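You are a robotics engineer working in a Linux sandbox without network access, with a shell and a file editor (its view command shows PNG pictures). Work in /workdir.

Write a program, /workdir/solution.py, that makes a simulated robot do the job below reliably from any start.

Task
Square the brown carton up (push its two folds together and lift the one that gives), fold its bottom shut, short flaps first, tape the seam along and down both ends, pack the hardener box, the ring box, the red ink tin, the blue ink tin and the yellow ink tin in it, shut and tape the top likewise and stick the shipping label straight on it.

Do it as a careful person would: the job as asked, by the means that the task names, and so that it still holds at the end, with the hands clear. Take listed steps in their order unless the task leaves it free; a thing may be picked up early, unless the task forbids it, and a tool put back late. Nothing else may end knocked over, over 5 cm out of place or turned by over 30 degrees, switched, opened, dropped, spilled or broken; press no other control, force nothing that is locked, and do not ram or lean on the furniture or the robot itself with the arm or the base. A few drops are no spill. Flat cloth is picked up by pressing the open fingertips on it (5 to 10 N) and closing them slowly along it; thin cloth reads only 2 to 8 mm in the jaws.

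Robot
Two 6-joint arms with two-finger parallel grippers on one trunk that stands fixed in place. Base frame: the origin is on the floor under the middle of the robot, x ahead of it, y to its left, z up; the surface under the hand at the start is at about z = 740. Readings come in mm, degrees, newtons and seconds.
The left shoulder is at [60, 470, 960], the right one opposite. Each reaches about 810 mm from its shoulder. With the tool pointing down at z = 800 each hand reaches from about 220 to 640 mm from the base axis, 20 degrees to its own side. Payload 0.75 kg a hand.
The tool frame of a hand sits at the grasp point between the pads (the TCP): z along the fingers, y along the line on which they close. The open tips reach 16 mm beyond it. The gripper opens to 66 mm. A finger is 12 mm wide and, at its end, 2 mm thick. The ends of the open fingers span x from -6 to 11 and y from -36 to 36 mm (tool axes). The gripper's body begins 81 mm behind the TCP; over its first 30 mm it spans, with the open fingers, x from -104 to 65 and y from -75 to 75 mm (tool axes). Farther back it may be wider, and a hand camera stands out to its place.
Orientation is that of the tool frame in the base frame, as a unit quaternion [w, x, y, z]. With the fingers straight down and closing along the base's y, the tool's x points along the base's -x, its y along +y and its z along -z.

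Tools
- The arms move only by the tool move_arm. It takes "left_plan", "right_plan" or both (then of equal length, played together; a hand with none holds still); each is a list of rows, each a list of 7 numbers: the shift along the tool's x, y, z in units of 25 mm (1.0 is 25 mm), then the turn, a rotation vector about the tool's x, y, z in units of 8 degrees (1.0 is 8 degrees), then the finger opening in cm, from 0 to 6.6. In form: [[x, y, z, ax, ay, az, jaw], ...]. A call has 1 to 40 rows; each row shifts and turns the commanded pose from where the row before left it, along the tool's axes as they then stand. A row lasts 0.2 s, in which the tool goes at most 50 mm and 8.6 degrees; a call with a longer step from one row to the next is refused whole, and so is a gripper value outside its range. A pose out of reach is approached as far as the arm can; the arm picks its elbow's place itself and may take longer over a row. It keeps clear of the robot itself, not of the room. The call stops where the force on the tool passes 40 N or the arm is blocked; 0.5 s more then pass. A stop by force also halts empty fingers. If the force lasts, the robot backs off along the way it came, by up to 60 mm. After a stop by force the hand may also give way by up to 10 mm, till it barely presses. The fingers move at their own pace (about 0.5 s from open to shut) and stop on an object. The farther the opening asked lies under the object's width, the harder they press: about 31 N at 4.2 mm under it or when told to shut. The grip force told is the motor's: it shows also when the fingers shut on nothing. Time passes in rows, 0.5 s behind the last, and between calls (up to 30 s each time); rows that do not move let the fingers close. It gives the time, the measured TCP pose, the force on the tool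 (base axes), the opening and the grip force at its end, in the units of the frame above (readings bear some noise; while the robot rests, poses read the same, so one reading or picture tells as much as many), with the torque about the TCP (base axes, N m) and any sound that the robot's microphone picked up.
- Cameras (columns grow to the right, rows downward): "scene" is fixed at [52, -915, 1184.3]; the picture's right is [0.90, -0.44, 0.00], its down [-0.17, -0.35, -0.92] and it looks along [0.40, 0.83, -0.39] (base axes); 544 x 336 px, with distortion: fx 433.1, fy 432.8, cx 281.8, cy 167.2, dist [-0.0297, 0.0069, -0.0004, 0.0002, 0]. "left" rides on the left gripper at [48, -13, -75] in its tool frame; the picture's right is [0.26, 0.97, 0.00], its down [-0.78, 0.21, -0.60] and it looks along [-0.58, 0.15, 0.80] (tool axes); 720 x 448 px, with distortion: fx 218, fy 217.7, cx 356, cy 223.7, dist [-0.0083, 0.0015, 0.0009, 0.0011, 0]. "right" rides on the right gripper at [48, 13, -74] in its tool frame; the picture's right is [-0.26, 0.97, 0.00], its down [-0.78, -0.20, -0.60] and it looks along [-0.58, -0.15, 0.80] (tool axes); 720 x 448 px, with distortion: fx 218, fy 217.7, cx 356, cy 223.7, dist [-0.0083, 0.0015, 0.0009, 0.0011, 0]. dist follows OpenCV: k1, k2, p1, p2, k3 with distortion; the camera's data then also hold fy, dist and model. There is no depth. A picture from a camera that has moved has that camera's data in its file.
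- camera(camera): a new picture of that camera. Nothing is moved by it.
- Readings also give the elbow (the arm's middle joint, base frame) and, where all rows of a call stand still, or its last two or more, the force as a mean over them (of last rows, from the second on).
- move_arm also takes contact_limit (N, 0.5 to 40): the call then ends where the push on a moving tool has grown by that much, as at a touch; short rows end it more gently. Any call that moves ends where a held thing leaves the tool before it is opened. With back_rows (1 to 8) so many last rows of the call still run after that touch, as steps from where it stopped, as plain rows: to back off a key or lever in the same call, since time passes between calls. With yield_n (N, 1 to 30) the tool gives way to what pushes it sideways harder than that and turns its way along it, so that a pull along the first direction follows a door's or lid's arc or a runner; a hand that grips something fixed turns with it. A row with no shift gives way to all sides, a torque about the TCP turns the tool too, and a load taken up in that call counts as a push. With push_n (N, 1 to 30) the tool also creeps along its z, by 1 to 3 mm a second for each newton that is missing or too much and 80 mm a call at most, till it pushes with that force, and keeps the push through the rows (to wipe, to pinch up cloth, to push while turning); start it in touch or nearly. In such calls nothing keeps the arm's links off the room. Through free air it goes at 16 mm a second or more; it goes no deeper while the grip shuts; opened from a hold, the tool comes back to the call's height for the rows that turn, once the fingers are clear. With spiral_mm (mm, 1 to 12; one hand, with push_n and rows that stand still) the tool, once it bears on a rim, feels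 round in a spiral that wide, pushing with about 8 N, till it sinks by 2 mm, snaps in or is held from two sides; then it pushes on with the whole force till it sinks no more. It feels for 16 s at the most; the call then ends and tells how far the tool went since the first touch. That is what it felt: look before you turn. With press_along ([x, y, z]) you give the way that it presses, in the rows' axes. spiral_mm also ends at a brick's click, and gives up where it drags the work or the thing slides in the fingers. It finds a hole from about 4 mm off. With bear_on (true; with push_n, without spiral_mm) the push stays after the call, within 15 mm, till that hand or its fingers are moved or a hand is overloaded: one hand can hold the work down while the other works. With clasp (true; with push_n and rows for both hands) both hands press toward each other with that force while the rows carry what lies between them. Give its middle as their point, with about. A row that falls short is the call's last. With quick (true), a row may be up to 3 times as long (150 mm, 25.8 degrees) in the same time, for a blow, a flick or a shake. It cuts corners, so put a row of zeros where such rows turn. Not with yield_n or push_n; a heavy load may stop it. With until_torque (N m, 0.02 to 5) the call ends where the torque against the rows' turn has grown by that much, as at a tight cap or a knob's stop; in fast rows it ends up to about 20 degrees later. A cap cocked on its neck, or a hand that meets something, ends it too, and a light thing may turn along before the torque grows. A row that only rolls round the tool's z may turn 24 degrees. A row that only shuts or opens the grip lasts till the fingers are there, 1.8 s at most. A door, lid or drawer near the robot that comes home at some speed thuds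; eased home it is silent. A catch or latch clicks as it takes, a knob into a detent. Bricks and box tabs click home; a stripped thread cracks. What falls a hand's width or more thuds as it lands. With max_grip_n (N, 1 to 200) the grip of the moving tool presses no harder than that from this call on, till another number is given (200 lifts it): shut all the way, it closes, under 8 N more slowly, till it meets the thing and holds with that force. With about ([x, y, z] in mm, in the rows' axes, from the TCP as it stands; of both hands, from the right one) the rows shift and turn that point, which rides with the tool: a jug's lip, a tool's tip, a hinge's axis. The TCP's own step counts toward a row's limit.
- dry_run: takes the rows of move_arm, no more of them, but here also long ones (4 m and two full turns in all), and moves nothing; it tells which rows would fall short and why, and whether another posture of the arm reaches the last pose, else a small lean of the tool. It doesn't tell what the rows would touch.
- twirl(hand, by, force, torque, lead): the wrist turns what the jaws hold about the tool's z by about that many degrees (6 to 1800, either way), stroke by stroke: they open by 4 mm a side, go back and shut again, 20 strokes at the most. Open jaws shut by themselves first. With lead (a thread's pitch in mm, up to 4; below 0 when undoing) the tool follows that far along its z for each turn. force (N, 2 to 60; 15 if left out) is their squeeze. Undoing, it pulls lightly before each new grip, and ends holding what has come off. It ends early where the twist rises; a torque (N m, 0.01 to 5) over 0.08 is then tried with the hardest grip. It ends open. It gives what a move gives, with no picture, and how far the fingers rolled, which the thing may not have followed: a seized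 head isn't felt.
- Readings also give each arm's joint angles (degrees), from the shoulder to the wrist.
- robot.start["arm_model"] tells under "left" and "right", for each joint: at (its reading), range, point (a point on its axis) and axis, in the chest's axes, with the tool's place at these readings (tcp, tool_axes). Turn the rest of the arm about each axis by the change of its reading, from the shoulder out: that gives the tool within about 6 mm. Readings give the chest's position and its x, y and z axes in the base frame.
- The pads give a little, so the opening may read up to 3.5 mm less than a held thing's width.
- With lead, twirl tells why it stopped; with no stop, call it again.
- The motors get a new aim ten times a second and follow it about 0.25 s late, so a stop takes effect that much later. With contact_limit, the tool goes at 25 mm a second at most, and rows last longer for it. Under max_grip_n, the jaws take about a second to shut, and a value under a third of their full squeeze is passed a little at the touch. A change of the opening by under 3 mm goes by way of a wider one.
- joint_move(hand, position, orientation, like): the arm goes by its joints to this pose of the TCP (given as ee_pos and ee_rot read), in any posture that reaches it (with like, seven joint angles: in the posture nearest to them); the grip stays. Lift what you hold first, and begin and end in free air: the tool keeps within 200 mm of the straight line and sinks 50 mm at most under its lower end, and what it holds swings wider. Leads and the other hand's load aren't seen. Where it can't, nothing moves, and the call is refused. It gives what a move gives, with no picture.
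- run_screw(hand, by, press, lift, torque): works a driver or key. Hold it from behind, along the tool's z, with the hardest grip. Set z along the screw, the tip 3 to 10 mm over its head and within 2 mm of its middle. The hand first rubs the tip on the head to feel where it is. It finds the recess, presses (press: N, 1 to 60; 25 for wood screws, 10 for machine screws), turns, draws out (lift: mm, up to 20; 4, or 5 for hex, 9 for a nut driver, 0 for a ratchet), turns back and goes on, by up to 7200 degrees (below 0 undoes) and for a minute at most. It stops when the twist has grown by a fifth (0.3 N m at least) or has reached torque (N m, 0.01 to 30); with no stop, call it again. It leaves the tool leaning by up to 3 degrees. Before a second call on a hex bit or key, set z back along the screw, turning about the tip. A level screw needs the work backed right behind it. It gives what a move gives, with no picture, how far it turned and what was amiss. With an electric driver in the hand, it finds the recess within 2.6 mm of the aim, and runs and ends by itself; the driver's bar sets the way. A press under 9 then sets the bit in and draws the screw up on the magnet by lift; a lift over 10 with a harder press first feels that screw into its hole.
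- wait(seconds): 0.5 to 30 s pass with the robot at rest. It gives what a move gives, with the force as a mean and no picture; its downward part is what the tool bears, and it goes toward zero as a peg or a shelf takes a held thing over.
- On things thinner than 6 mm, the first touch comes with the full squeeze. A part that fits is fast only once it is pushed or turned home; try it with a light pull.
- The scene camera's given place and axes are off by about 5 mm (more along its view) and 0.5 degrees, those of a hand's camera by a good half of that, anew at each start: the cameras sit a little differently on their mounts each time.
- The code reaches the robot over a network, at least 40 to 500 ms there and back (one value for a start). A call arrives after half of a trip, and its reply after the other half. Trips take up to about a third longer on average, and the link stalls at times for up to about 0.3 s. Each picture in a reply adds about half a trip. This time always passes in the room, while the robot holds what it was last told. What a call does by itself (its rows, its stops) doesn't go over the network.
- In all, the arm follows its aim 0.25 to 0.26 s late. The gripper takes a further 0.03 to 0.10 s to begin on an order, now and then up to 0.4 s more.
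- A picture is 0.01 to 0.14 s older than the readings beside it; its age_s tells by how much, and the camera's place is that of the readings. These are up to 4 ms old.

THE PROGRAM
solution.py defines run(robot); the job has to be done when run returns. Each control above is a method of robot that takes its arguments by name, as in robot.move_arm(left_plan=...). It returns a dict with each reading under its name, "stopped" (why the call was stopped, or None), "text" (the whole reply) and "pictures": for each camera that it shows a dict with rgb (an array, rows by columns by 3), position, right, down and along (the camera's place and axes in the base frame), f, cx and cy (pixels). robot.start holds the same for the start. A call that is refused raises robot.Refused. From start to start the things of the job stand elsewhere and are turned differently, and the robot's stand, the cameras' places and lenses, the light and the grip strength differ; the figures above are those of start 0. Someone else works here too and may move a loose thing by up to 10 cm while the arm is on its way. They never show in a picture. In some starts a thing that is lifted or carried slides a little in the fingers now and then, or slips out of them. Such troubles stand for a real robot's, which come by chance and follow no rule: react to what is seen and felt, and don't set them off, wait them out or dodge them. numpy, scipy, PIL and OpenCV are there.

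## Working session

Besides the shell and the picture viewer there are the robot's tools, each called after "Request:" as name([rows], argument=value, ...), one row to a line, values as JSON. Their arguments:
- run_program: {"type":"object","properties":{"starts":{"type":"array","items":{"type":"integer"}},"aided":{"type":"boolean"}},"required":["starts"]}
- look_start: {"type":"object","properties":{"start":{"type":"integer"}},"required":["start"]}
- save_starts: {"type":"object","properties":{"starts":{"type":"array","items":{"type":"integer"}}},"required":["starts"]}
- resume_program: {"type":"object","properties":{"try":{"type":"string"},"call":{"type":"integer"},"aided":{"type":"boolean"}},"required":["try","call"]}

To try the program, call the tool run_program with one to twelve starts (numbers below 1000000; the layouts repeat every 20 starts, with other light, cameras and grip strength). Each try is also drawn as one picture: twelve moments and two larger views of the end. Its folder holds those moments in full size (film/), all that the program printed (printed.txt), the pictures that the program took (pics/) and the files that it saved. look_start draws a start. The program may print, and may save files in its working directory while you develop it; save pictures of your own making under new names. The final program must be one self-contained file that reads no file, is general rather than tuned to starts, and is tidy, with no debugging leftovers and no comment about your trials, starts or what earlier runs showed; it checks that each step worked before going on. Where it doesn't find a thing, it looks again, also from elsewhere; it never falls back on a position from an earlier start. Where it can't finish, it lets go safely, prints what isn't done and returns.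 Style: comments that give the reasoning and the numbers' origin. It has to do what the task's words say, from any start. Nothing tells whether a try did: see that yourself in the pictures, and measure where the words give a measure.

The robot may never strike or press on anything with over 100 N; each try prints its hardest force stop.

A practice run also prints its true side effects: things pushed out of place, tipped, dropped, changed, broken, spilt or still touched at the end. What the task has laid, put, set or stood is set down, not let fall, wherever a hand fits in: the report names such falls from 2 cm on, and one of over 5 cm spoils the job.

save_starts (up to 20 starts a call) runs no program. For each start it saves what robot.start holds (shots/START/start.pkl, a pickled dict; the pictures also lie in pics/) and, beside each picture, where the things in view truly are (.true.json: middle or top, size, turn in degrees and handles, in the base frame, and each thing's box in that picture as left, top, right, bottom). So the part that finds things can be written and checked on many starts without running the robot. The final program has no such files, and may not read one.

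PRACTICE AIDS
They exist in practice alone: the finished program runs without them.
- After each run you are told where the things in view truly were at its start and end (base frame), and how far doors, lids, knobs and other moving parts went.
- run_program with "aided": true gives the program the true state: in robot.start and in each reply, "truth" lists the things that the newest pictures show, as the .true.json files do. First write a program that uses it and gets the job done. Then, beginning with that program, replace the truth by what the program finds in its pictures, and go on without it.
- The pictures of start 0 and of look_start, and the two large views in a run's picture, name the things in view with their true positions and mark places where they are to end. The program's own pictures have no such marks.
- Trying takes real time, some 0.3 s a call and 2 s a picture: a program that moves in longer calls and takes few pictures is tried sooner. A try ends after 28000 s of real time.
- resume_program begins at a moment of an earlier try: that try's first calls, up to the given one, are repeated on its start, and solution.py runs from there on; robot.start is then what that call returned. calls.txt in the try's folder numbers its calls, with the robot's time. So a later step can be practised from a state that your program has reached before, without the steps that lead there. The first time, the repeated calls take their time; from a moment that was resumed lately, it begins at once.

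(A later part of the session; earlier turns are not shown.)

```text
truly, parts that move: brown carton left bottom flap turns from 90 (shut) to 0 (open) degrees: 0 at the start, 0 to 163.8 on the way, 89.8 at the end; brown carton front bottom flap turns from 90 (shut) to 0 (open) degrees: 0 at the start, -0.2 to 90.6 on the way, 90 at the end; brown carton left wall turns from 90 (shut) to 0 (open) degrees: 2 at the start, 2 to 135 on the way, 88.8 at the end; brown carton back bottom flap turns from 90 (shut) to 0 (open) degrees: 0 at the start, 0 to 90.6 on the way, 90.3 at the end; brown carton left top flap turns from 90 (shut) to 0 (open) degrees: 0 at the start, 0 to 155.6 on the way, 91.2 at the end; brown carton back wall turns from 90 (shut) to 0 (open) degrees: 178 at the start, 45 to 178 on the way, 91.2 at the end; brown carton front top flap turns from 90 (shut) to 0 (open) degrees: 0 at the start, -53.2 to 90.4 on the way, 90.3 at the end; brown carton right bottom flap turns from 90 (shut) to 0 (open) degrees: -0 at the start, -0 to 163.2 on the way, 89.8 at the end
done

start 121: the program ran to its end; ended at 1221 s after 612 calls; force stops 0; side effects: none; picture: runs/101_start121/film.png
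truly, at the start (base frame, mm): brown carton middle [470.0, -99.0, 742.0], turned -68.0 degrees; hardener box middle [440.0, 151.0, 756.0], turned 86.0 degrees; brown carton inside top [429.0, -115.0, 823.0], turned -68.0 degrees; ring box middle [560.0, 288.0, 752.0], turned -149.0 degrees; ink tin middle [316.0, 87.0, 760.0], turned 7.0 degrees; ink tin middle [337.0, 169.0, 760.0], turned -21.0 degrees; ink tin middle [353.0, 308.0, 760.0], turned 129.0 degrees; shipping label middle [599.0, 119.0, 815.0], turned -73.0 degrees; brown carton left bottom flap middle [378.0, -103.0, 748.0], turned to 0.0 degrees (shut 90.0, open 0.0); brown carton front bottom flap middle [385.0, -132.0, 742.0], turned to 0.0 degrees (shut 90.0, open 0.0); brown carton left wall middle [459.0, -71.0, 748.0], turned to 2.0 degrees (shut 90.0, open 0.0); brown carton back bottom flap middle [444.0, -281.0, 751.0], turned to 0.0 degrees (shut 90.0, open 0.0); brown carton left top flap middle [540.0, -38.0, 748.0], turned to 0.0 degrees (shut 90.0, open 0.0); brown carton right bottom flap middle [459.0, -308.0, 745.0], turned to -0.0 degrees (shut 90.0, open 0.0); brown carton back wall middle [529.0, -247.0, 751.0], turned to 178.0 degrees (shut 90.0, open 0.0); label feeder middle [624.0, 127.0, 777.0], turned -73.0 degrees
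truly, at the end (base frame, mm): brown carton middle [327.0, -161.0, 792.0], turned 151.0 degrees; shipping label middle [385.0, -51.0, 845.0], turned -118.0 degrees; brown carton front top flap middle [347.0, -125.0, 843.0], turned to 90.4 degrees (shut 90.0, open 0.0); brown carton left top flap middle [428.0, -124.0, 838.0], turned to 91.7 degrees (shut 90.0, open 0.0); brown carton right top flap middle [304.0, -53.0, 834.0], turned to 97.2 degrees (shut 90.0, open 0.0); brown carton back top flap middle [385.0, -52.0, 843.0], turned to 90.4 degrees (shut 90.0, open 0.0); brown carton left wall middle [464.0, -143.0, 792.0], turned to 89.2 degrees (shut 90.0, open 0.0); brown carton right wall middle [269.0, -34.0, 792.0], turned to 89.2 degrees (shut 90.0, open 0.0); brown carton back wall middle [405.0, -17.0, 792.0], turned to 90.8 degrees (shut 90.0, open 0.0); brown carton front bottom flap middle [347.0, -125.0, 742.0], turned to 90.0 degrees (shut 90.0, open 0.0)
truly, parts that move: brown carton left bottom flap turns from 90 (shut) to 0 (open) degrees: 0 at the start, 0 to 165.5 on the way, 89.8 at the end; brown carton front bottom flap turns from 90 (shut) to 0 (open) degrees: 0 at the start, -1.5 to 90.7 on the way, 90 at the end; brown carton left wall turns from 90 (shut) to 0 (open) degrees: 2 at the start, 2 to 135 on the way, 89.2 at the end; brown carton back bottom flap turns from 90 (shut) to 0 (open) degrees: 0 at the start, -1.5 to 90.7 on the way, 90 at the end; brown carton left top flap turns from 90 (shut) to 0 (open) degrees: 0 at the start, 0 to 146.2 on the way, 91.7 at the end; brown carton right bottom flap turns from 90 (shut) to 0 (open) degrees: -0 at the start, -0 to 163.3 on the way, 89.8 at the end; brown carton back wall turns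 from 90 (shut) to 0 (open) degrees: 178 at the start, 45 to 178 on the way, 90.8 at the end; brown carton right wall turns from 90 (shut) to 0 (open) degrees: 2 at the start, 2 to 135 on the way, 89.2 at the end
done

start 136: the program ran to its end; ended at 1261 s after 643 calls; force stops 0; side effects: none; picture: runs/101_start136/film.png
truly, at the start (base frame, mm): brown carton middle [330.0, -170.0, 742.0], turned -90.0 degrees; hardener box middle [370.0, 192.0, 756.0], turned 105.0 degrees; brown carton inside top [285.0, -170.0, 823.0], turned -90.0 degrees; ring box middle [361.0, -20.0, 752.0], turned 10.0 degrees; ink tin middle [222.0, 5.0, 760.0], turned -2.0 degrees; ink tin middle [228.0, 90.0, 760.0], turned -2.0 degrees; ink tin middle [259.0, 260.0, 760.0], turned -158.0 degrees; shipping label middle [470.0, 60.0, 815.0], turned -90.0 degrees; brown carton left wall middle [330.0, -140.0, 748.0], turned to 2.0 degrees (shut 90.0, open 0.0); label feeder middle [496.0, 60.0, 777.0], turned -90.0 degrees; brown carton left bottom flap middle [243.0, -140.0, 748.0], turned to 0.0 degrees (shut 90.0, open 0.0); brown carton front bottom flap middle [239.0, -170.0, 742.0], turned to 0.0 degrees (shut 90.0, open 0.0); brown carton left top flap middle [417.0, -140.0, 748.0], turned to 0.0 degrees (shut 90.0, open 0.0); brown carton front top flap middle [421.0, -170.0, 742.0], turned to 0.0 degrees (shut 90.0, open 0.0); brown carton back wall middle [330.0, -330.0, 751.0], turned to 178.0 degrees (shut 90.0, open 0.0); brown carton back bottom flap middle [239.0, -330.0, 751.0], turned to 0.0 degrees (shut 90.0, open 0.0)
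truly, at the end (base frame, mm): brown carton middle [325.0, -166.0, 792.0], turned 153.0 degrees; shipping label middle [381.0, -56.0, 845.0], turned -117.0 degrees; brown carton front top flap middle [344.0, -130.0, 843.0], turned to 90.3 degrees (shut 90.0, open 0.0); brown carton left top flap middle [428.0, -126.0, 836.0], turned to 94.1 degrees (shut 90.0, open 0.0); brown carton right top flap middle [300.0, -62.0, 836.0], turned to 94.6 degrees (shut 90.0, open 0.0); brown carton back top flap middle [384.0, -58.0, 843.0], turned to 90.4 degrees (shut 90.0, open 0.0); brown carton right wall middle [264.0, -43.0, 792.0], turned to 91.0 degrees (shut 90.0, open 0.0); brown carton left wall middle [463.0, -145.0, 792.0], turned to 91.0 degrees (shut 90.0, open 0.0); brown carton back wall middle [403.0, -22.0, 792.0], turned to 89.0 degrees (shut 90.0, open 0.0); label feeder middle [495.0, 58.0, 777.0], turned -88.0 degrees
truly, parts that move: brown carton left wall turns from 90 (shut) to 0 (open) degrees: 2 at the start, 2 to 135 on the way, 91 at the end; brown carton left bottom flap turns from 90 (shut) to 0 (open) degrees: 0 at the start, 0 to 163.3 on the way, 89.8 at the end; brown carton front bottom flap turns from 90 (shut) to 0 (open) degrees: 0 at the start, -0.6 to 90.6 on the way, 90 at the end; brown carton left top flap turns from 90 (shut) to 0 (open) degrees: 0 at the start, 0 to 159.6 on the way, 94.1 at the end; brown carton front top flap turns from 90 (shut) to 0 (open) degrees: 0 at the start, -55.8 to 90.5 on the way, 90.3 at the end; brown carton back wall turns from 90 (shut) to 0 (open) degrees: 178 at the start, 45 to 178 on the way, 89 at the end; brown carton back bottom flap turns from 90 (shut) to 0 (open) degrees: 0 at the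 start, -0.9 to 90.7 on the way, 90 at the end; brown carton back top flap turns from 90 (shut) to 0 (open) degrees: 0 at the start, -52.7 to 90.5 on the way, 90.4 at the end
done
```

```bash
cd /workdir && cp -r src keep/src_101 && cat final.sh && ./final.sh && wc solution.py && awk 'length>120' solution.py | wc -l && grep -n -i -E "note\(|tell\(|trace|debug|trial|earlier run|start [0-9]|open\(|imwrite|pickle|truth" solution.py | head -40
```

```text
#!/bin/bash
# final.sh : the clean program -> solution.py
cd /workdir; cat src/[a-y]_*.py | grep -vE '^\s*(note|tell|trace|ishow|gshow|lshow|say|checkpoint)\(.*\)$' > solution.py
python3 -m py_compile solution.py; grep -nE '\b(note|tell|trace|ishow|gshow|lshow|say|checkpoint)\(' solution.py; python3 -m pyflakes solution.py 2>/dev/null; wc -l solution.py
3131 solution.py
  3131  19617 153916 solution.py
0
715:            before, trial, after = way[k - 1], way[k].copy(), way[k + 1]
716:            slack = (before + after - 2 * trial)[joint] / 2
717:            trial[joint] += part * slack
718:            if abs(part * slack) > 3 and clear(trial) and reach(trial, before)[1] and reach(trial, after)[1]:
719:                way[k] = trial
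1003:        def misses(trial):
1004:            shapes = [np.vstack(solids) for _, _, solids in parts(start + trial * spread)]
1007:        def cost(trial):
1009:            m = misses(trial)
1010:            return np.r_[0.4 * np.sign(m) * np.sqrt(np.log1p((m / scale) ** 2)), trial]
1020:    least else. Each round scatters its trials like the best of the round before."""
```

```bash
cd /workdir && ls src && wc -l src/* && grep -n "swept" src/*.py
```

```text
a_geom.py
b_robot.py
c_view.py
d_room.py
dev.py
e_carton.py
f_fit.py
g_things.py
h_survey.py
i_items.py
j_square.py
k_turn.py
l_flaps.py
m_gun.py
m_tape.py
n_pack.py
o_label.py
p_job.py
   180 src/a_geom.py
   281 src/b_robot.py
   122 src/c_view.py
   227 src/d_room.py
   152 src/dev.py
    81 src/e_carton.py
   183 src/f_fit.py
   210 src/g_things.py
   281 src/h_survey.py
   238 src/i_items.py
   183 src/j_square.py
   146 src/k_turn.py
   129 src/l_flaps.py
   261 src/m_gun.py
   188 src/m_tape.py
   178 src/n_pack.py
   176 src/o_label.py
   106 src/p_job.py
  3322 total
src/k_turn.py:26:def swept(stages):
src/k_turn.py:45:        gap = gap_of_blocks(swept(raised[1:]), bench.blocks(bench.carton))
src/k_turn.py:69:    parts = swept([*stages[1:], stages[-1].at(*stages[-1].place)])
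src/m_gun.py:99:            swept = block(pose, (-292, 70), (-30, 115 + hold % 180), (0, 60))
src/m_gun.py:100:            room = min(room, gap_of_blocks([swept], blocks), gun_grasp(bench, pose)[0] + 8)
src/o_label.py:121:    swept = [arm_balls("left", inverse("left", nip @ grip, left.q), 0) for nip in nips[::4]]
src/o_label.py:122:    R, q = pressing_plan(bench, np.vstack(swept))
```

```bash
cd /workdir && sed -n 1,520p solution.py
```

```text
import copy
import re
from contextlib import suppress
from itertools import product

import cv2
import numpy as np
from scipy.optimize import least_squares
from scipy.spatial.transform import Rotation

# ----------------------------------------------------------------------------------------------
# Geometry. Lengths are in mm, angles in degrees, in the robot's base frame unless said otherwise.
# ----------------------------------------------------------------------------------------------

X, Y, Z = np.eye(3)
TABLE = 740.0


def vec(*numbers):
    return np.array(numbers, float)


def unit(v):
    v = np.asarray(v, float)
    return v / np.linalg.norm(v)


def rot(axis, degrees):
    return Rotation.from_rotvec(unit(axis) * np.radians(degrees)).as_matrix()


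def rotvec(R):
    return np.degrees(Rotation.from_matrix(R).as_rotvec())


def from_rotvec(degrees):
    return Rotation.from_rotvec(np.radians(degrees)).as_matrix()


def cos(degrees):
    return np.cos(np.radians(degrees))


def sin(degrees):
    return np.sin(np.radians(degrees))


def atan2(y, x):
    return np.degrees(np.arctan2(y, x))


def rot_x(a):
    c, s = cos(a), sin(a)
    return np.array([[1, 0, 0], [0, c, -s], [0, s, c]])


def rot_y(a):
    c, s = cos(a), sin(a)
    return np.array([[c, 0, s], [0, 1, 0], [-s, 0, c]])


def rot_z(a):
    c, s = cos(a), sin(a)
    return np.array([[c, -s, 0], [s, c, 0], [0, 0, 1]])


def wrap(degrees, period=360.0):
    return (degrees + period / 2) % period - period / 2


def heading(degrees):
    return vec(cos(degrees), sin(degrees), 0)


def axes(z, x):
    """The orientation whose z is `z` and whose x lies as near to `x` as it can."""
    z = unit(z)
    x = unit(np.asarray(x, float) - z * np.dot(x, z))
    return np.column_stack([x, np.cross(z, x), z])


class Pose:
    """A rigid frame: position p and rotation matrix R."""

    def __init__(self, p=(0, 0, 0), R=np.eye(3)):
        self.p = np.array(p, float)
        self.R = np.array(R, float)

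    def __matmul__(self, other):
        if isinstance(other, Pose):
            return Pose(self.p + self.R @ other.p, self.R @ other.R)
        return np.asarray(other, float) @ self.R.T + self.p

    def inv(self):
        return Pose(-self.R.T @ self.p, self.R.T)

    def moved(self, shift):
        return Pose(self.p + shift, self.R)

    def ahead(self, mm):
        """Shifted along its own z: for a tool, along the fingers."""
        return Pose(self.p + mm * self.R[:, 2], self.R)

    def turned(self, R, about=None):
        about = self.p if about is None else about
        return Pose(about + R @ (self.p - about), R @ self.R)

    def toward(self, other, part):
        return Pose(self.p + part * (other.p - self.p),
                    self.R @ from_rotvec(part * rotvec(self.R.T @ other.R)))

    @property
    def yaw(self):
        return atan2(self.R[1, 0], self.R[0, 0])


# Link lengths and joint ranges, as robot.start["arm_model"] gives them (its third joint is rigid).
UPPER_ARM = vec(59.55, 0, 300)
FOREARM = 300.0
HAND = 199.8
STRETCHED = np.linalg.norm(UPPER_ARM) + FOREARM
JOINT_MIN = vec(-175, -104, 2, -175, -105, -175)
JOINT_MAX = vec(175, 70, 178, 175, 126, 175)
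SHOULDER = {"left": vec(60, 470, 960), "right": vec(60, -470, 960)}
MIRROR = {"left": -1.0, "right": 1.0}


def chain(side, q):
    """Tool pose, and a point on each joint's axis with that axis, at joint angles q."""
    s = MIRROR[side]
    R0 = rot_z(s * q[0])
    R1 = R0 @ rot_y(q[1])
    R2 = R1 @ rot_y(q[2])
    R3 = R2 @ rot_z(s * q[3])
    R5 = R3 @ rot_y(q[4]) @ rot_z(s * q[5])
    elbow = SHOULDER[side] + R1 @ UPPER_ARM
    wrist = elbow + FOREARM * R2[:, 2]
    points = np.array([SHOULDER[side], SHOULDER[side], elbow, wrist, wrist, wrist])
    joint_axes = np.array([s * Z, R0[:, 1], R0[:, 1], s * R2[:, 2], R3[:, 1], s * R5[:, 2]])
    return Pose(wrist + HAND * R5[:, 2], R5), points, joint_axes


def forward(side, q):
    return chain(side, q)[0]


def jacobian(side, q):
    """Rows: the TCP's velocity (m) and spin per radian of each joint."""
    tool, points, joint_axes = chain(side, q)
    return np.vstack([np.cross(joint_axes, (tool.p - points) / 1000).T, joint_axes.T])


def to_wrist(side, pose):
    """From the shoulder to where the wrist must be for a tool pose."""
    return pose.p - HAND * pose.R[:, 2] - SHOULDER[side]


def inverse(side, pose, near=None):
    """Joint angles for a tool pose, elbow up. Of the two wrist postures it gives the one nearest
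    to `near`, or the one with the wrist bent forward. Out of reach, the arm is stretched."""
    s, w = MIRROR[side], to_wrist(side, pose)
    bearing = atan2(w[1], w[0])
    upper, offset = np.linalg.norm(UPPER_ARM), atan2(UPPER_ARM[0], UPPER_ARM[2])
    bend = np.degrees(np.arccos(np.clip(
        (w @ w - upper ** 2 - FOREARM ** 2) / (2 * upper * FOREARM), -1, 1)))
    lean = atan2(np.hypot(w[0], w[1]), w[2]) - atan2(FOREARM * sin(bend), upper + FOREARM * cos(bend))
    arm = [s * bearing, lean - offset, bend + offset]
    M = (rot_z(bearing) @ rot_y(lean + bend)).T @ pose.R
    roll, pitch = atan2(M[1, 2], M[0, 2]), atan2(np.hypot(M[0, 2], M[1, 2]), M[2, 2])
    spin = atan2(M[2, 1], -M[2, 0])
    postures = [vec(*arm, s * roll, pitch, s * spin),
                vec(*arm, wrap(s * roll + 180), -pitch, wrap(s * spin + 180))]
    if near is None:
        return postures[0]
    return min(postures, key=lambda q: np.abs(wrap(q - near)).sum())


def joint_margin(q):
    """Degrees to the nearest joint limit; the elbow's is where the arm is stretched (11.2)."""
    return min((q - JOINT_MIN).min(), (JOINT_MAX - q).min(), q[2] - 12.0)


# ----------------------------------------------------------------------------------------------
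# The arms
# ----------------------------------------------------------------------------------------------

SIDES = ("left", "right")
OPEN = 66.0
TIP = 16.0                      # the fingertips lie this far beyond the TCP
HEEL, TOE = vec(-3.5, 0, TIP), vec(8, 0, TIP)       # their two corners

# A joint stops short of its command by its friction (degrees, from command minus reading in slow
# free moves); the two lifting joints also hang a little below it.
FRICTION = vec(0.22, 0.6, 0.52, 0.15, 0.12, 0.35)
DROOP = vec(0, -0.2, -0.1, 0, 0, 0)
# Degrees that a joint gives per N m (command minus reading against the force, pushing on things).
COMPLIANCE = vec(0.75, 0.28, 0.25, 0.55, 0.33, 3.0)


class Trouble(Exception):
    """A step could not be done."""


class Slipped(Trouble):
    """A thing has left the hand."""

    def __init__(self, thing):
        super().__init__(f"the {thing.name} slipped out of the hand")


def gravity_torques(side, q):
    """N m about each joint from the weight of three links of about 0.8 kg."""
    tool, points, joint_axes = chain(side, q)
    shoulder, elbow, wrist = points[1:4]
    middles = [(1, shoulder + 0.72 * (elbow - shoulder)), (2, elbow + 0.62 * (wrist - elbow)),
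               (5, wrist + 0.5 * (tool.p - wrist))]
    torques = np.zeros(6)
    for last, middle in middles:
        about = (np.cross((middle - points) / 1000, -8.0 * Z) * joint_axes).sum(1)
        torques[:last + 1] += about[:last + 1]
    return torques


def camera_pose(picture):
    return Pose(picture["position"], axes(picture["along"], picture["right"]))


class Arm:
    """One arm. `pose` and `goal` are where the tool truly is and is meant to be; `aim` is the
    pose that the robot has been commanded, which leads the goal by the friction and by `bias`."""

    def __init__(self, side, reply):
        self.side = side
        self.offsets = np.zeros(6)          # true joint angle minus reading
        self.sag = np.zeros(6)              # the same, per N m of the arm's weight
        self.base = Pose()                  # how the whole arm is off its given place
        self.bias = np.zeros(6)
        self.lead = np.zeros(6)
        self.touch_point = TIP * Z          # where the tool touches the work (tool frame)
        self.load, self.load_point = 0.0, np.zeros(3)
        self.held = None                    # balls round what the hand holds (tool frame)
        self.fixtures = ROBOT_BLOCKS        # what it must always keep clear of
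        self.jaw = OPEN
        self.read(reply)
        self.restart()
        self.eye = self.aim.inv() @ camera_pose(reply["pictures"][side])

    def read(self, reply):
        """The tool's pose reads steadier than the joint angles, so these only pick the posture."""
        s = self.side
        tool = Pose(reply[s + "_ee_pos"], Rotation.from_quat(np.roll(reply[s + "_ee_rot"], -1)).as_matrix())
        angles = np.delete(np.array(reply[s + "_joint angles"], float), 2)
        off = forward(s, angles)
        twist = np.r_[np.degrees(tool.p - off.p) / 1000, rotvec(tool.R @ off.R.T)]
        self.q = angles + np.linalg.pinv(jacobian(s, angles), 0.01) @ twist
        self.force = np.array(reply.get(s + "_mean force", reply[s + "_wrist_force"]), float)
        self.width = reply[s + "_width"]

    def restart(self):
        """After a stop the robot takes the measured pose as its command."""
        self.goal_q = self.q.copy()
        self.push = np.zeros(3)
        self.aim = forward(self.side, self.q)

    def error(self, q):
        return self.offsets + self.sag * gravity_torques(self.side, q)

    def true(self, q):
        return self.base @ forward(self.side, q + self.error(q))

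    @property
    def pose(self):
        return self.true(self.q)

    @property
    def goal(self):
        return self.true(self.goal_q)

    def joints_for(self, pose, near=None):
        """A pose that lies up to 10 mm out of reach is taken as nearly as can be."""
        pose = self.base.inv() @ pose
        out = to_wrist(self.side, pose)
        q = inverse(self.side, pose.moved(-np.clip(np.linalg.norm(out) + 2 - STRETCHED, 0, 12) * unit(out)), near)
        return q - self.error(q)

    def give(self, q, force, at):
        """How far the joints give when the tool's point `at` pushes with a force."""
        lever = forward(self.side, q).R @ at / 1000
        return COMPLIANCE * (jacobian(self.side, q).T @ np.r_[force, np.cross(lever, force)])

    def shortfall(self):
        """What the touch point lacks of its goal (mm), and the push that would make up for it."""
        lack = self.goal @ self.touch_point - self.pose @ self.touch_point
        here = forward(self.side, self.q) @ self.touch_point
        yields = np.column_stack([forward(self.side, self.q + self.give(self.q, force, self.touch_point))
                                  @ self.touch_point - here for force in (X, Y, Z)])
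        # The added 1 mm/N keeps the push small along a stretched arm, which hardly yields.
        return lack, np.linalg.solve(yields + np.eye(3), lack)

    def row_to(self, q, push):
        """The row that takes the command on to joint angles q, pushing with a force."""
        self.lead = np.clip(self.lead + 4 * (q - self.goal_q), -FRICTION, FRICTION)
        self.goal_q, self.push = q, push
        ahead = (self.lead + DROOP + self.bias + self.give(q, push, self.touch_point)
                 + self.give(q, self.load * Z, self.load_point))
        step = self.aim.inv() @ forward(self.side, q + ahead)
        step = Pose().toward(step, 1 / max(1, np.linalg.norm(step.p) / 49, np.linalg.norm(rotvec(step.R)) / 8.5))
        self.aim = self.aim @ step
        return [*map(float, step.p / 25), *map(float, rotvec(step.R) / 8), self.jaw / 10]


class Press(Pose):
    """A goal at which the tool also pushes with a force (N, base axes)."""

    def __init__(self, pose, force):
        super().__init__(pose.p, pose.R)
        self.force = np.array(force, float)


class Swing:
    """A goal that is reached by turning the joints evenly, not along a straight line."""

    def __init__(self, pose, near=None):
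        self.pose, self.near = pose, near


class Rig:
    def __init__(self, robot):
        self.robot = robot
        self.arms = {side: Arm(side, robot.start) for side in SIDES}
        self.left, self.right = self.arms["left"], self.arms["right"]
        self.mounts = {camera: Pose() for camera in (*SIDES, "scene")}      # true pose in the told one
        self.white = {camera: np.full(3, 200.0) for camera in self.mounts}  # the table's colour
        self.heard = ""

    def leg(self, arm, q, goal, count):
        """Joint angles of `count` rows from q to a goal."""
        parts = np.arange(1, count + 1) / count
        if isinstance(goal, Swing):
            goal = arm.joints_for(goal.pose, goal.near)
        if not isinstance(goal, Pose):
            return [q + part * (goal - q) for part in parts]
        start, track = arm.true(q), []
        for part in parts:
            q = q + wrap(arm.joints_for(start.toward(goal, part), q) - q)
            # A joint that would go a little past its range waits at its end.
            within = np.clip(q, JOINT_MIN + 2, JOINT_MAX - 2)
            track.append(within if np.abs(within - q).max() < 15 else q)
        return track

    def move(self, left=None, right=None, step=36.0, turn=6.5, **options):
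        """Take one or both hands through their goals together, by at most `step` mm and `turn`
        degrees a row (the rest up to the robot's 50 mm and 8.6 degrees is for the friction lead).
        Gives the reason if the robot stopped on the way."""
        ways = {self.arms[s]: w if isinstance(w, list) else [w]
                for s, w in zip(SIDES, (left, right)) if w is not None}
        tracks = {arm: [(arm.goal_q, arm.push)] for arm in ways}
        for k in range(max(map(len, ways.values()))):
            goals = {arm: way[min(k, len(way) - 1)] for arm, way in ways.items()}
            pushes = {arm: getattr(goal, "force", np.zeros(3)) for arm, goal in goals.items()}
            count = int(1 + max(np.linalg.norm(pushes[arm] - tracks[arm][-1][1]) for arm in ways) // 5)
            while True:
                legs = {arm: self.leg(arm, tracks[arm][-1][0], goals[arm], count) for arm in ways}
                excess = 0.0
                for arm, leg in legs.items():
                    poses = [forward(arm.side, q) for q in [tracks[arm][-1][0]] + leg]
                    for a, b in zip(poses, poses[1:]):
                        excess = max(excess, np.linalg.norm(b.p - a.p) / step,
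                                     np.linalg.norm(rotvec(a.R.T @ b.R)) / turn)
                if excess <= 1.02:
                    break
                count = max(count + 1, int(count * excess))
            for arm, leg in legs.items():
                tracks[arm] += zip(leg, np.linspace(tracks[arm][-1][1], pushes[arm], count + 1)[1:])
        for arm, track in tracks.items():
            worst = min((q for q, _ in track[1:]), key=joint_margin)
            if joint_margin(worst) < 0.5:
                raise Trouble(f"the {arm.side} arm does not reach that far")
        first = 1
        while first < len(track):
            stopped = self.send({arm: track[first:first + 40] for arm, track in tracks.items()}, options)
            if not stopped:
                first += 40
            elif "left the tool" in stopped and all(arm.held is None for arm in tracks):
                # The robot also stops when a flap gives way between the jaws.
                first += int(re.search(r"row (\d+)", stopped)[1])
            else:
                return stopped
        return None

    def work(self, limit=8.0, within=5.0, step=10.0, **ways):
        """Like move, against work that resists: the arms yield by up to 7 mm a newton, so after
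        each goal they push harder, by `limit` N at most, toward what they lack of it."""
        extra = {side: np.zeros(3) for side in ways}
        for goals in zip(*ways.values()):
            for _ in range(3):
                self.move(step=step, **{side: Press(goal, getattr(goal, "force", 0) + extra[side])
                                        for side, goal in zip(ways, goals)})
                worst = 0.0
                for side in ways:
                    lack, push = self.arms[side].shortfall()
                    worst = max(worst, np.linalg.norm(lack))
                    extra[side] += 0.9 * push
                    extra[side] /= max(1, np.linalg.norm(extra[side]) / limit)
                if worst < within:
                    break
        return worst

    def send(self, tracks, options):
        before = {arm: (arm.aim, arm.goal_q, arm.push) for arm in tracks}
        plans = {arm.side + "_plan": [arm.row_to(*row) for row in track] for arm, track in tracks.items()}
        try:
            reply = self.robot.move_arm(**plans, **options)
        except self.robot.Refused as refusal:
            for arm in tracks:
                arm.aim, arm.goal_q, arm.push = before[arm]
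            raise Trouble(f"a move was refused ({refusal})")
        for arm in self.arms.values():
            arm.read(reply)
        self.heard += str(reply.get("heard", ""))
        stopped = reply["stopped"] or ("out of reach" if "out of reach" in reply["text"] else None)
        if stopped:
            for arm in self.arms.values():
                arm.restart()
        return stopped

    def by_joints(self, arm, q):
        aim = forward(arm.side, q)
        try:
            arm.read(self.robot.joint_move(hand=arm.side, position=aim.p.tolist(), like=np.insert(q, 2, 0).tolist(),
                                           orientation=np.roll(Rotation.from_matrix(aim.R).as_quat(), 1).tolist()))
        except self.robot.Refused as refusal:
            raise Trouble(f"a move was refused ({refusal})")
        arm.aim, arm.goal_q = aim, q

    def stay(self, arm, rows=1, **options):
        return self.send({arm: [(arm.goal_q, arm.push)] * rows}, options)

    def settle(self, *arms, within=2.0, tries=2):
        """In free air: make up for what the joints still lack of their goal."""
        for _ in range(tries):
            off = [arm for arm in arms if np.linalg.norm(arm.pose.p - arm.goal.p) > within
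                   or np.abs(arm.q - arm.goal_q).max() > 0.4 * within]
            if not off:
                return
            tracks = {}
            for arm in off:
                lack = arm.goal_q - arm.q
                arm.bias += 0.6 * np.clip(lack, -4, 4)
                tracks[arm] = [(arm.q + lack / 2, arm.push), (arm.goal_q, arm.push)]
                arm.goal_q = arm.q
            self.send(tracks, {})

    def grip(self, arm, opening, **options):
        arm.jaw = opening
        self.stay(arm, **options)
        return arm.width

    def look(self, camera):
        return View(self, camera, self.robot.camera(camera=camera)["pictures"][camera])


# ----------------------------------------------------------------------------------------------
# Pictures
# ----------------------------------------------------------------------------------------------

# A finger as its hand's camera sees it: z, half width and thickness of some sections. The rail
# that carries the fingers covers the picture from this part of its height on.
FINGER = [(17, 8, 3), (-10, 16, 13), (-28, 22, 22), (-40, 26, 29), (-52, 28, 32), (-76, 20, 34)]
RAIL_ROW = 0.9
SPHERE = np.array([unit((x, y, z)) for x in (-1, 0, 1) for y in (-1, 0, 1) for z in (-1, 0, 1) if x or y or z])

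# Paints once the table is white: hue, its tolerance, least and greatest saturation, least and
# greatest brightness (the table's is 1). The limits lie midway between a thing and its ground.
PAINTS = {"card": (32, 9, 0.18, 0.55, 0.25, 9), "taped card": (32, 10, 0.18, 9, 0.14, 9),
          "tape": (30, 12, 0.55, 9, 0.05, 9), "orange": (20, 8, 0.42, 9, 0.2, 9),
          "red": (356, 13, 0.22, 9, 0.2, 9), "yellow": (51, 12, 0.2, 9, 0.4, 9),
          "blue": (224, 16, 0.18, 9, 0.18, 9), "bright blue": (224, 16, 0.27, 9, 0.62, 9),
          "green": (145, 30, 0.15, 9, 0.12, 9),
          "dark": (0, 999, -9, 0.45, -9, 0.62), "light": (0, 999, -9, 0.15, 0.6, 9)}


def ramp(x, middle, width):
    return np.clip((x - middle) / width + 0.5, 0, 1)


class View:
    """One picture with its lens and the pose of its camera (x right, y down, z along)."""

    def __init__(self, rig, camera, picture):
        self.rgb = np.ascontiguousarray(picture["rgb"])
        self.height, self.width = self.rgb.shape[:2]
        self.focal = vec(picture["f"], picture.get("fy", picture["f"]))
        self.centre = vec(picture["cx"], picture["cy"])
        self.dist = np.array(picture.get("dist", np.zeros(5)), float)
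        self.told = camera_pose(picture)
        self.rig, self.camera = rig, camera
        self.arm = rig.arms.get(camera)
        if self.arm:
            self.q = self.arm.q
            self.crept = forward(camera, self.q).inv() @ self.told @ self.arm.eye.inv()     # since its reading
        self.place()
        self.free = self.uncovered()
        self.paints = {}

    def paint(self, name):
        """How surely each pixel shows a paint, from 0 to 1."""
        if name not in self.paints:
            hue, tolerance, pale, deep, dark, bright = PAINTS[name]
            rgb = cv2.GaussianBlur(np.float32(self.rgb / self.rig.white[self.camera]), (0, 0), 0.6)
            h, s, v = cv2.split(cv2.cvtColor(rgb, cv2.COLOR_RGB2HSV))
            self.paints[name] = np.minimum.reduce([
                ramp(np.abs(wrap(h - hue)), tolerance, -5), ramp(s, pale, 0.16), ramp(s, deep, -0.1),
                ramp(v, dark, 0.15), ramp(v, bright, -0.15)])
        return self.paints[name]

    def place(self):
        """Put the camera where the calibration, as it now stands, has it."""
        if self.arm:
            self.tool = self.arm.true(self.q) @ self.crept
```

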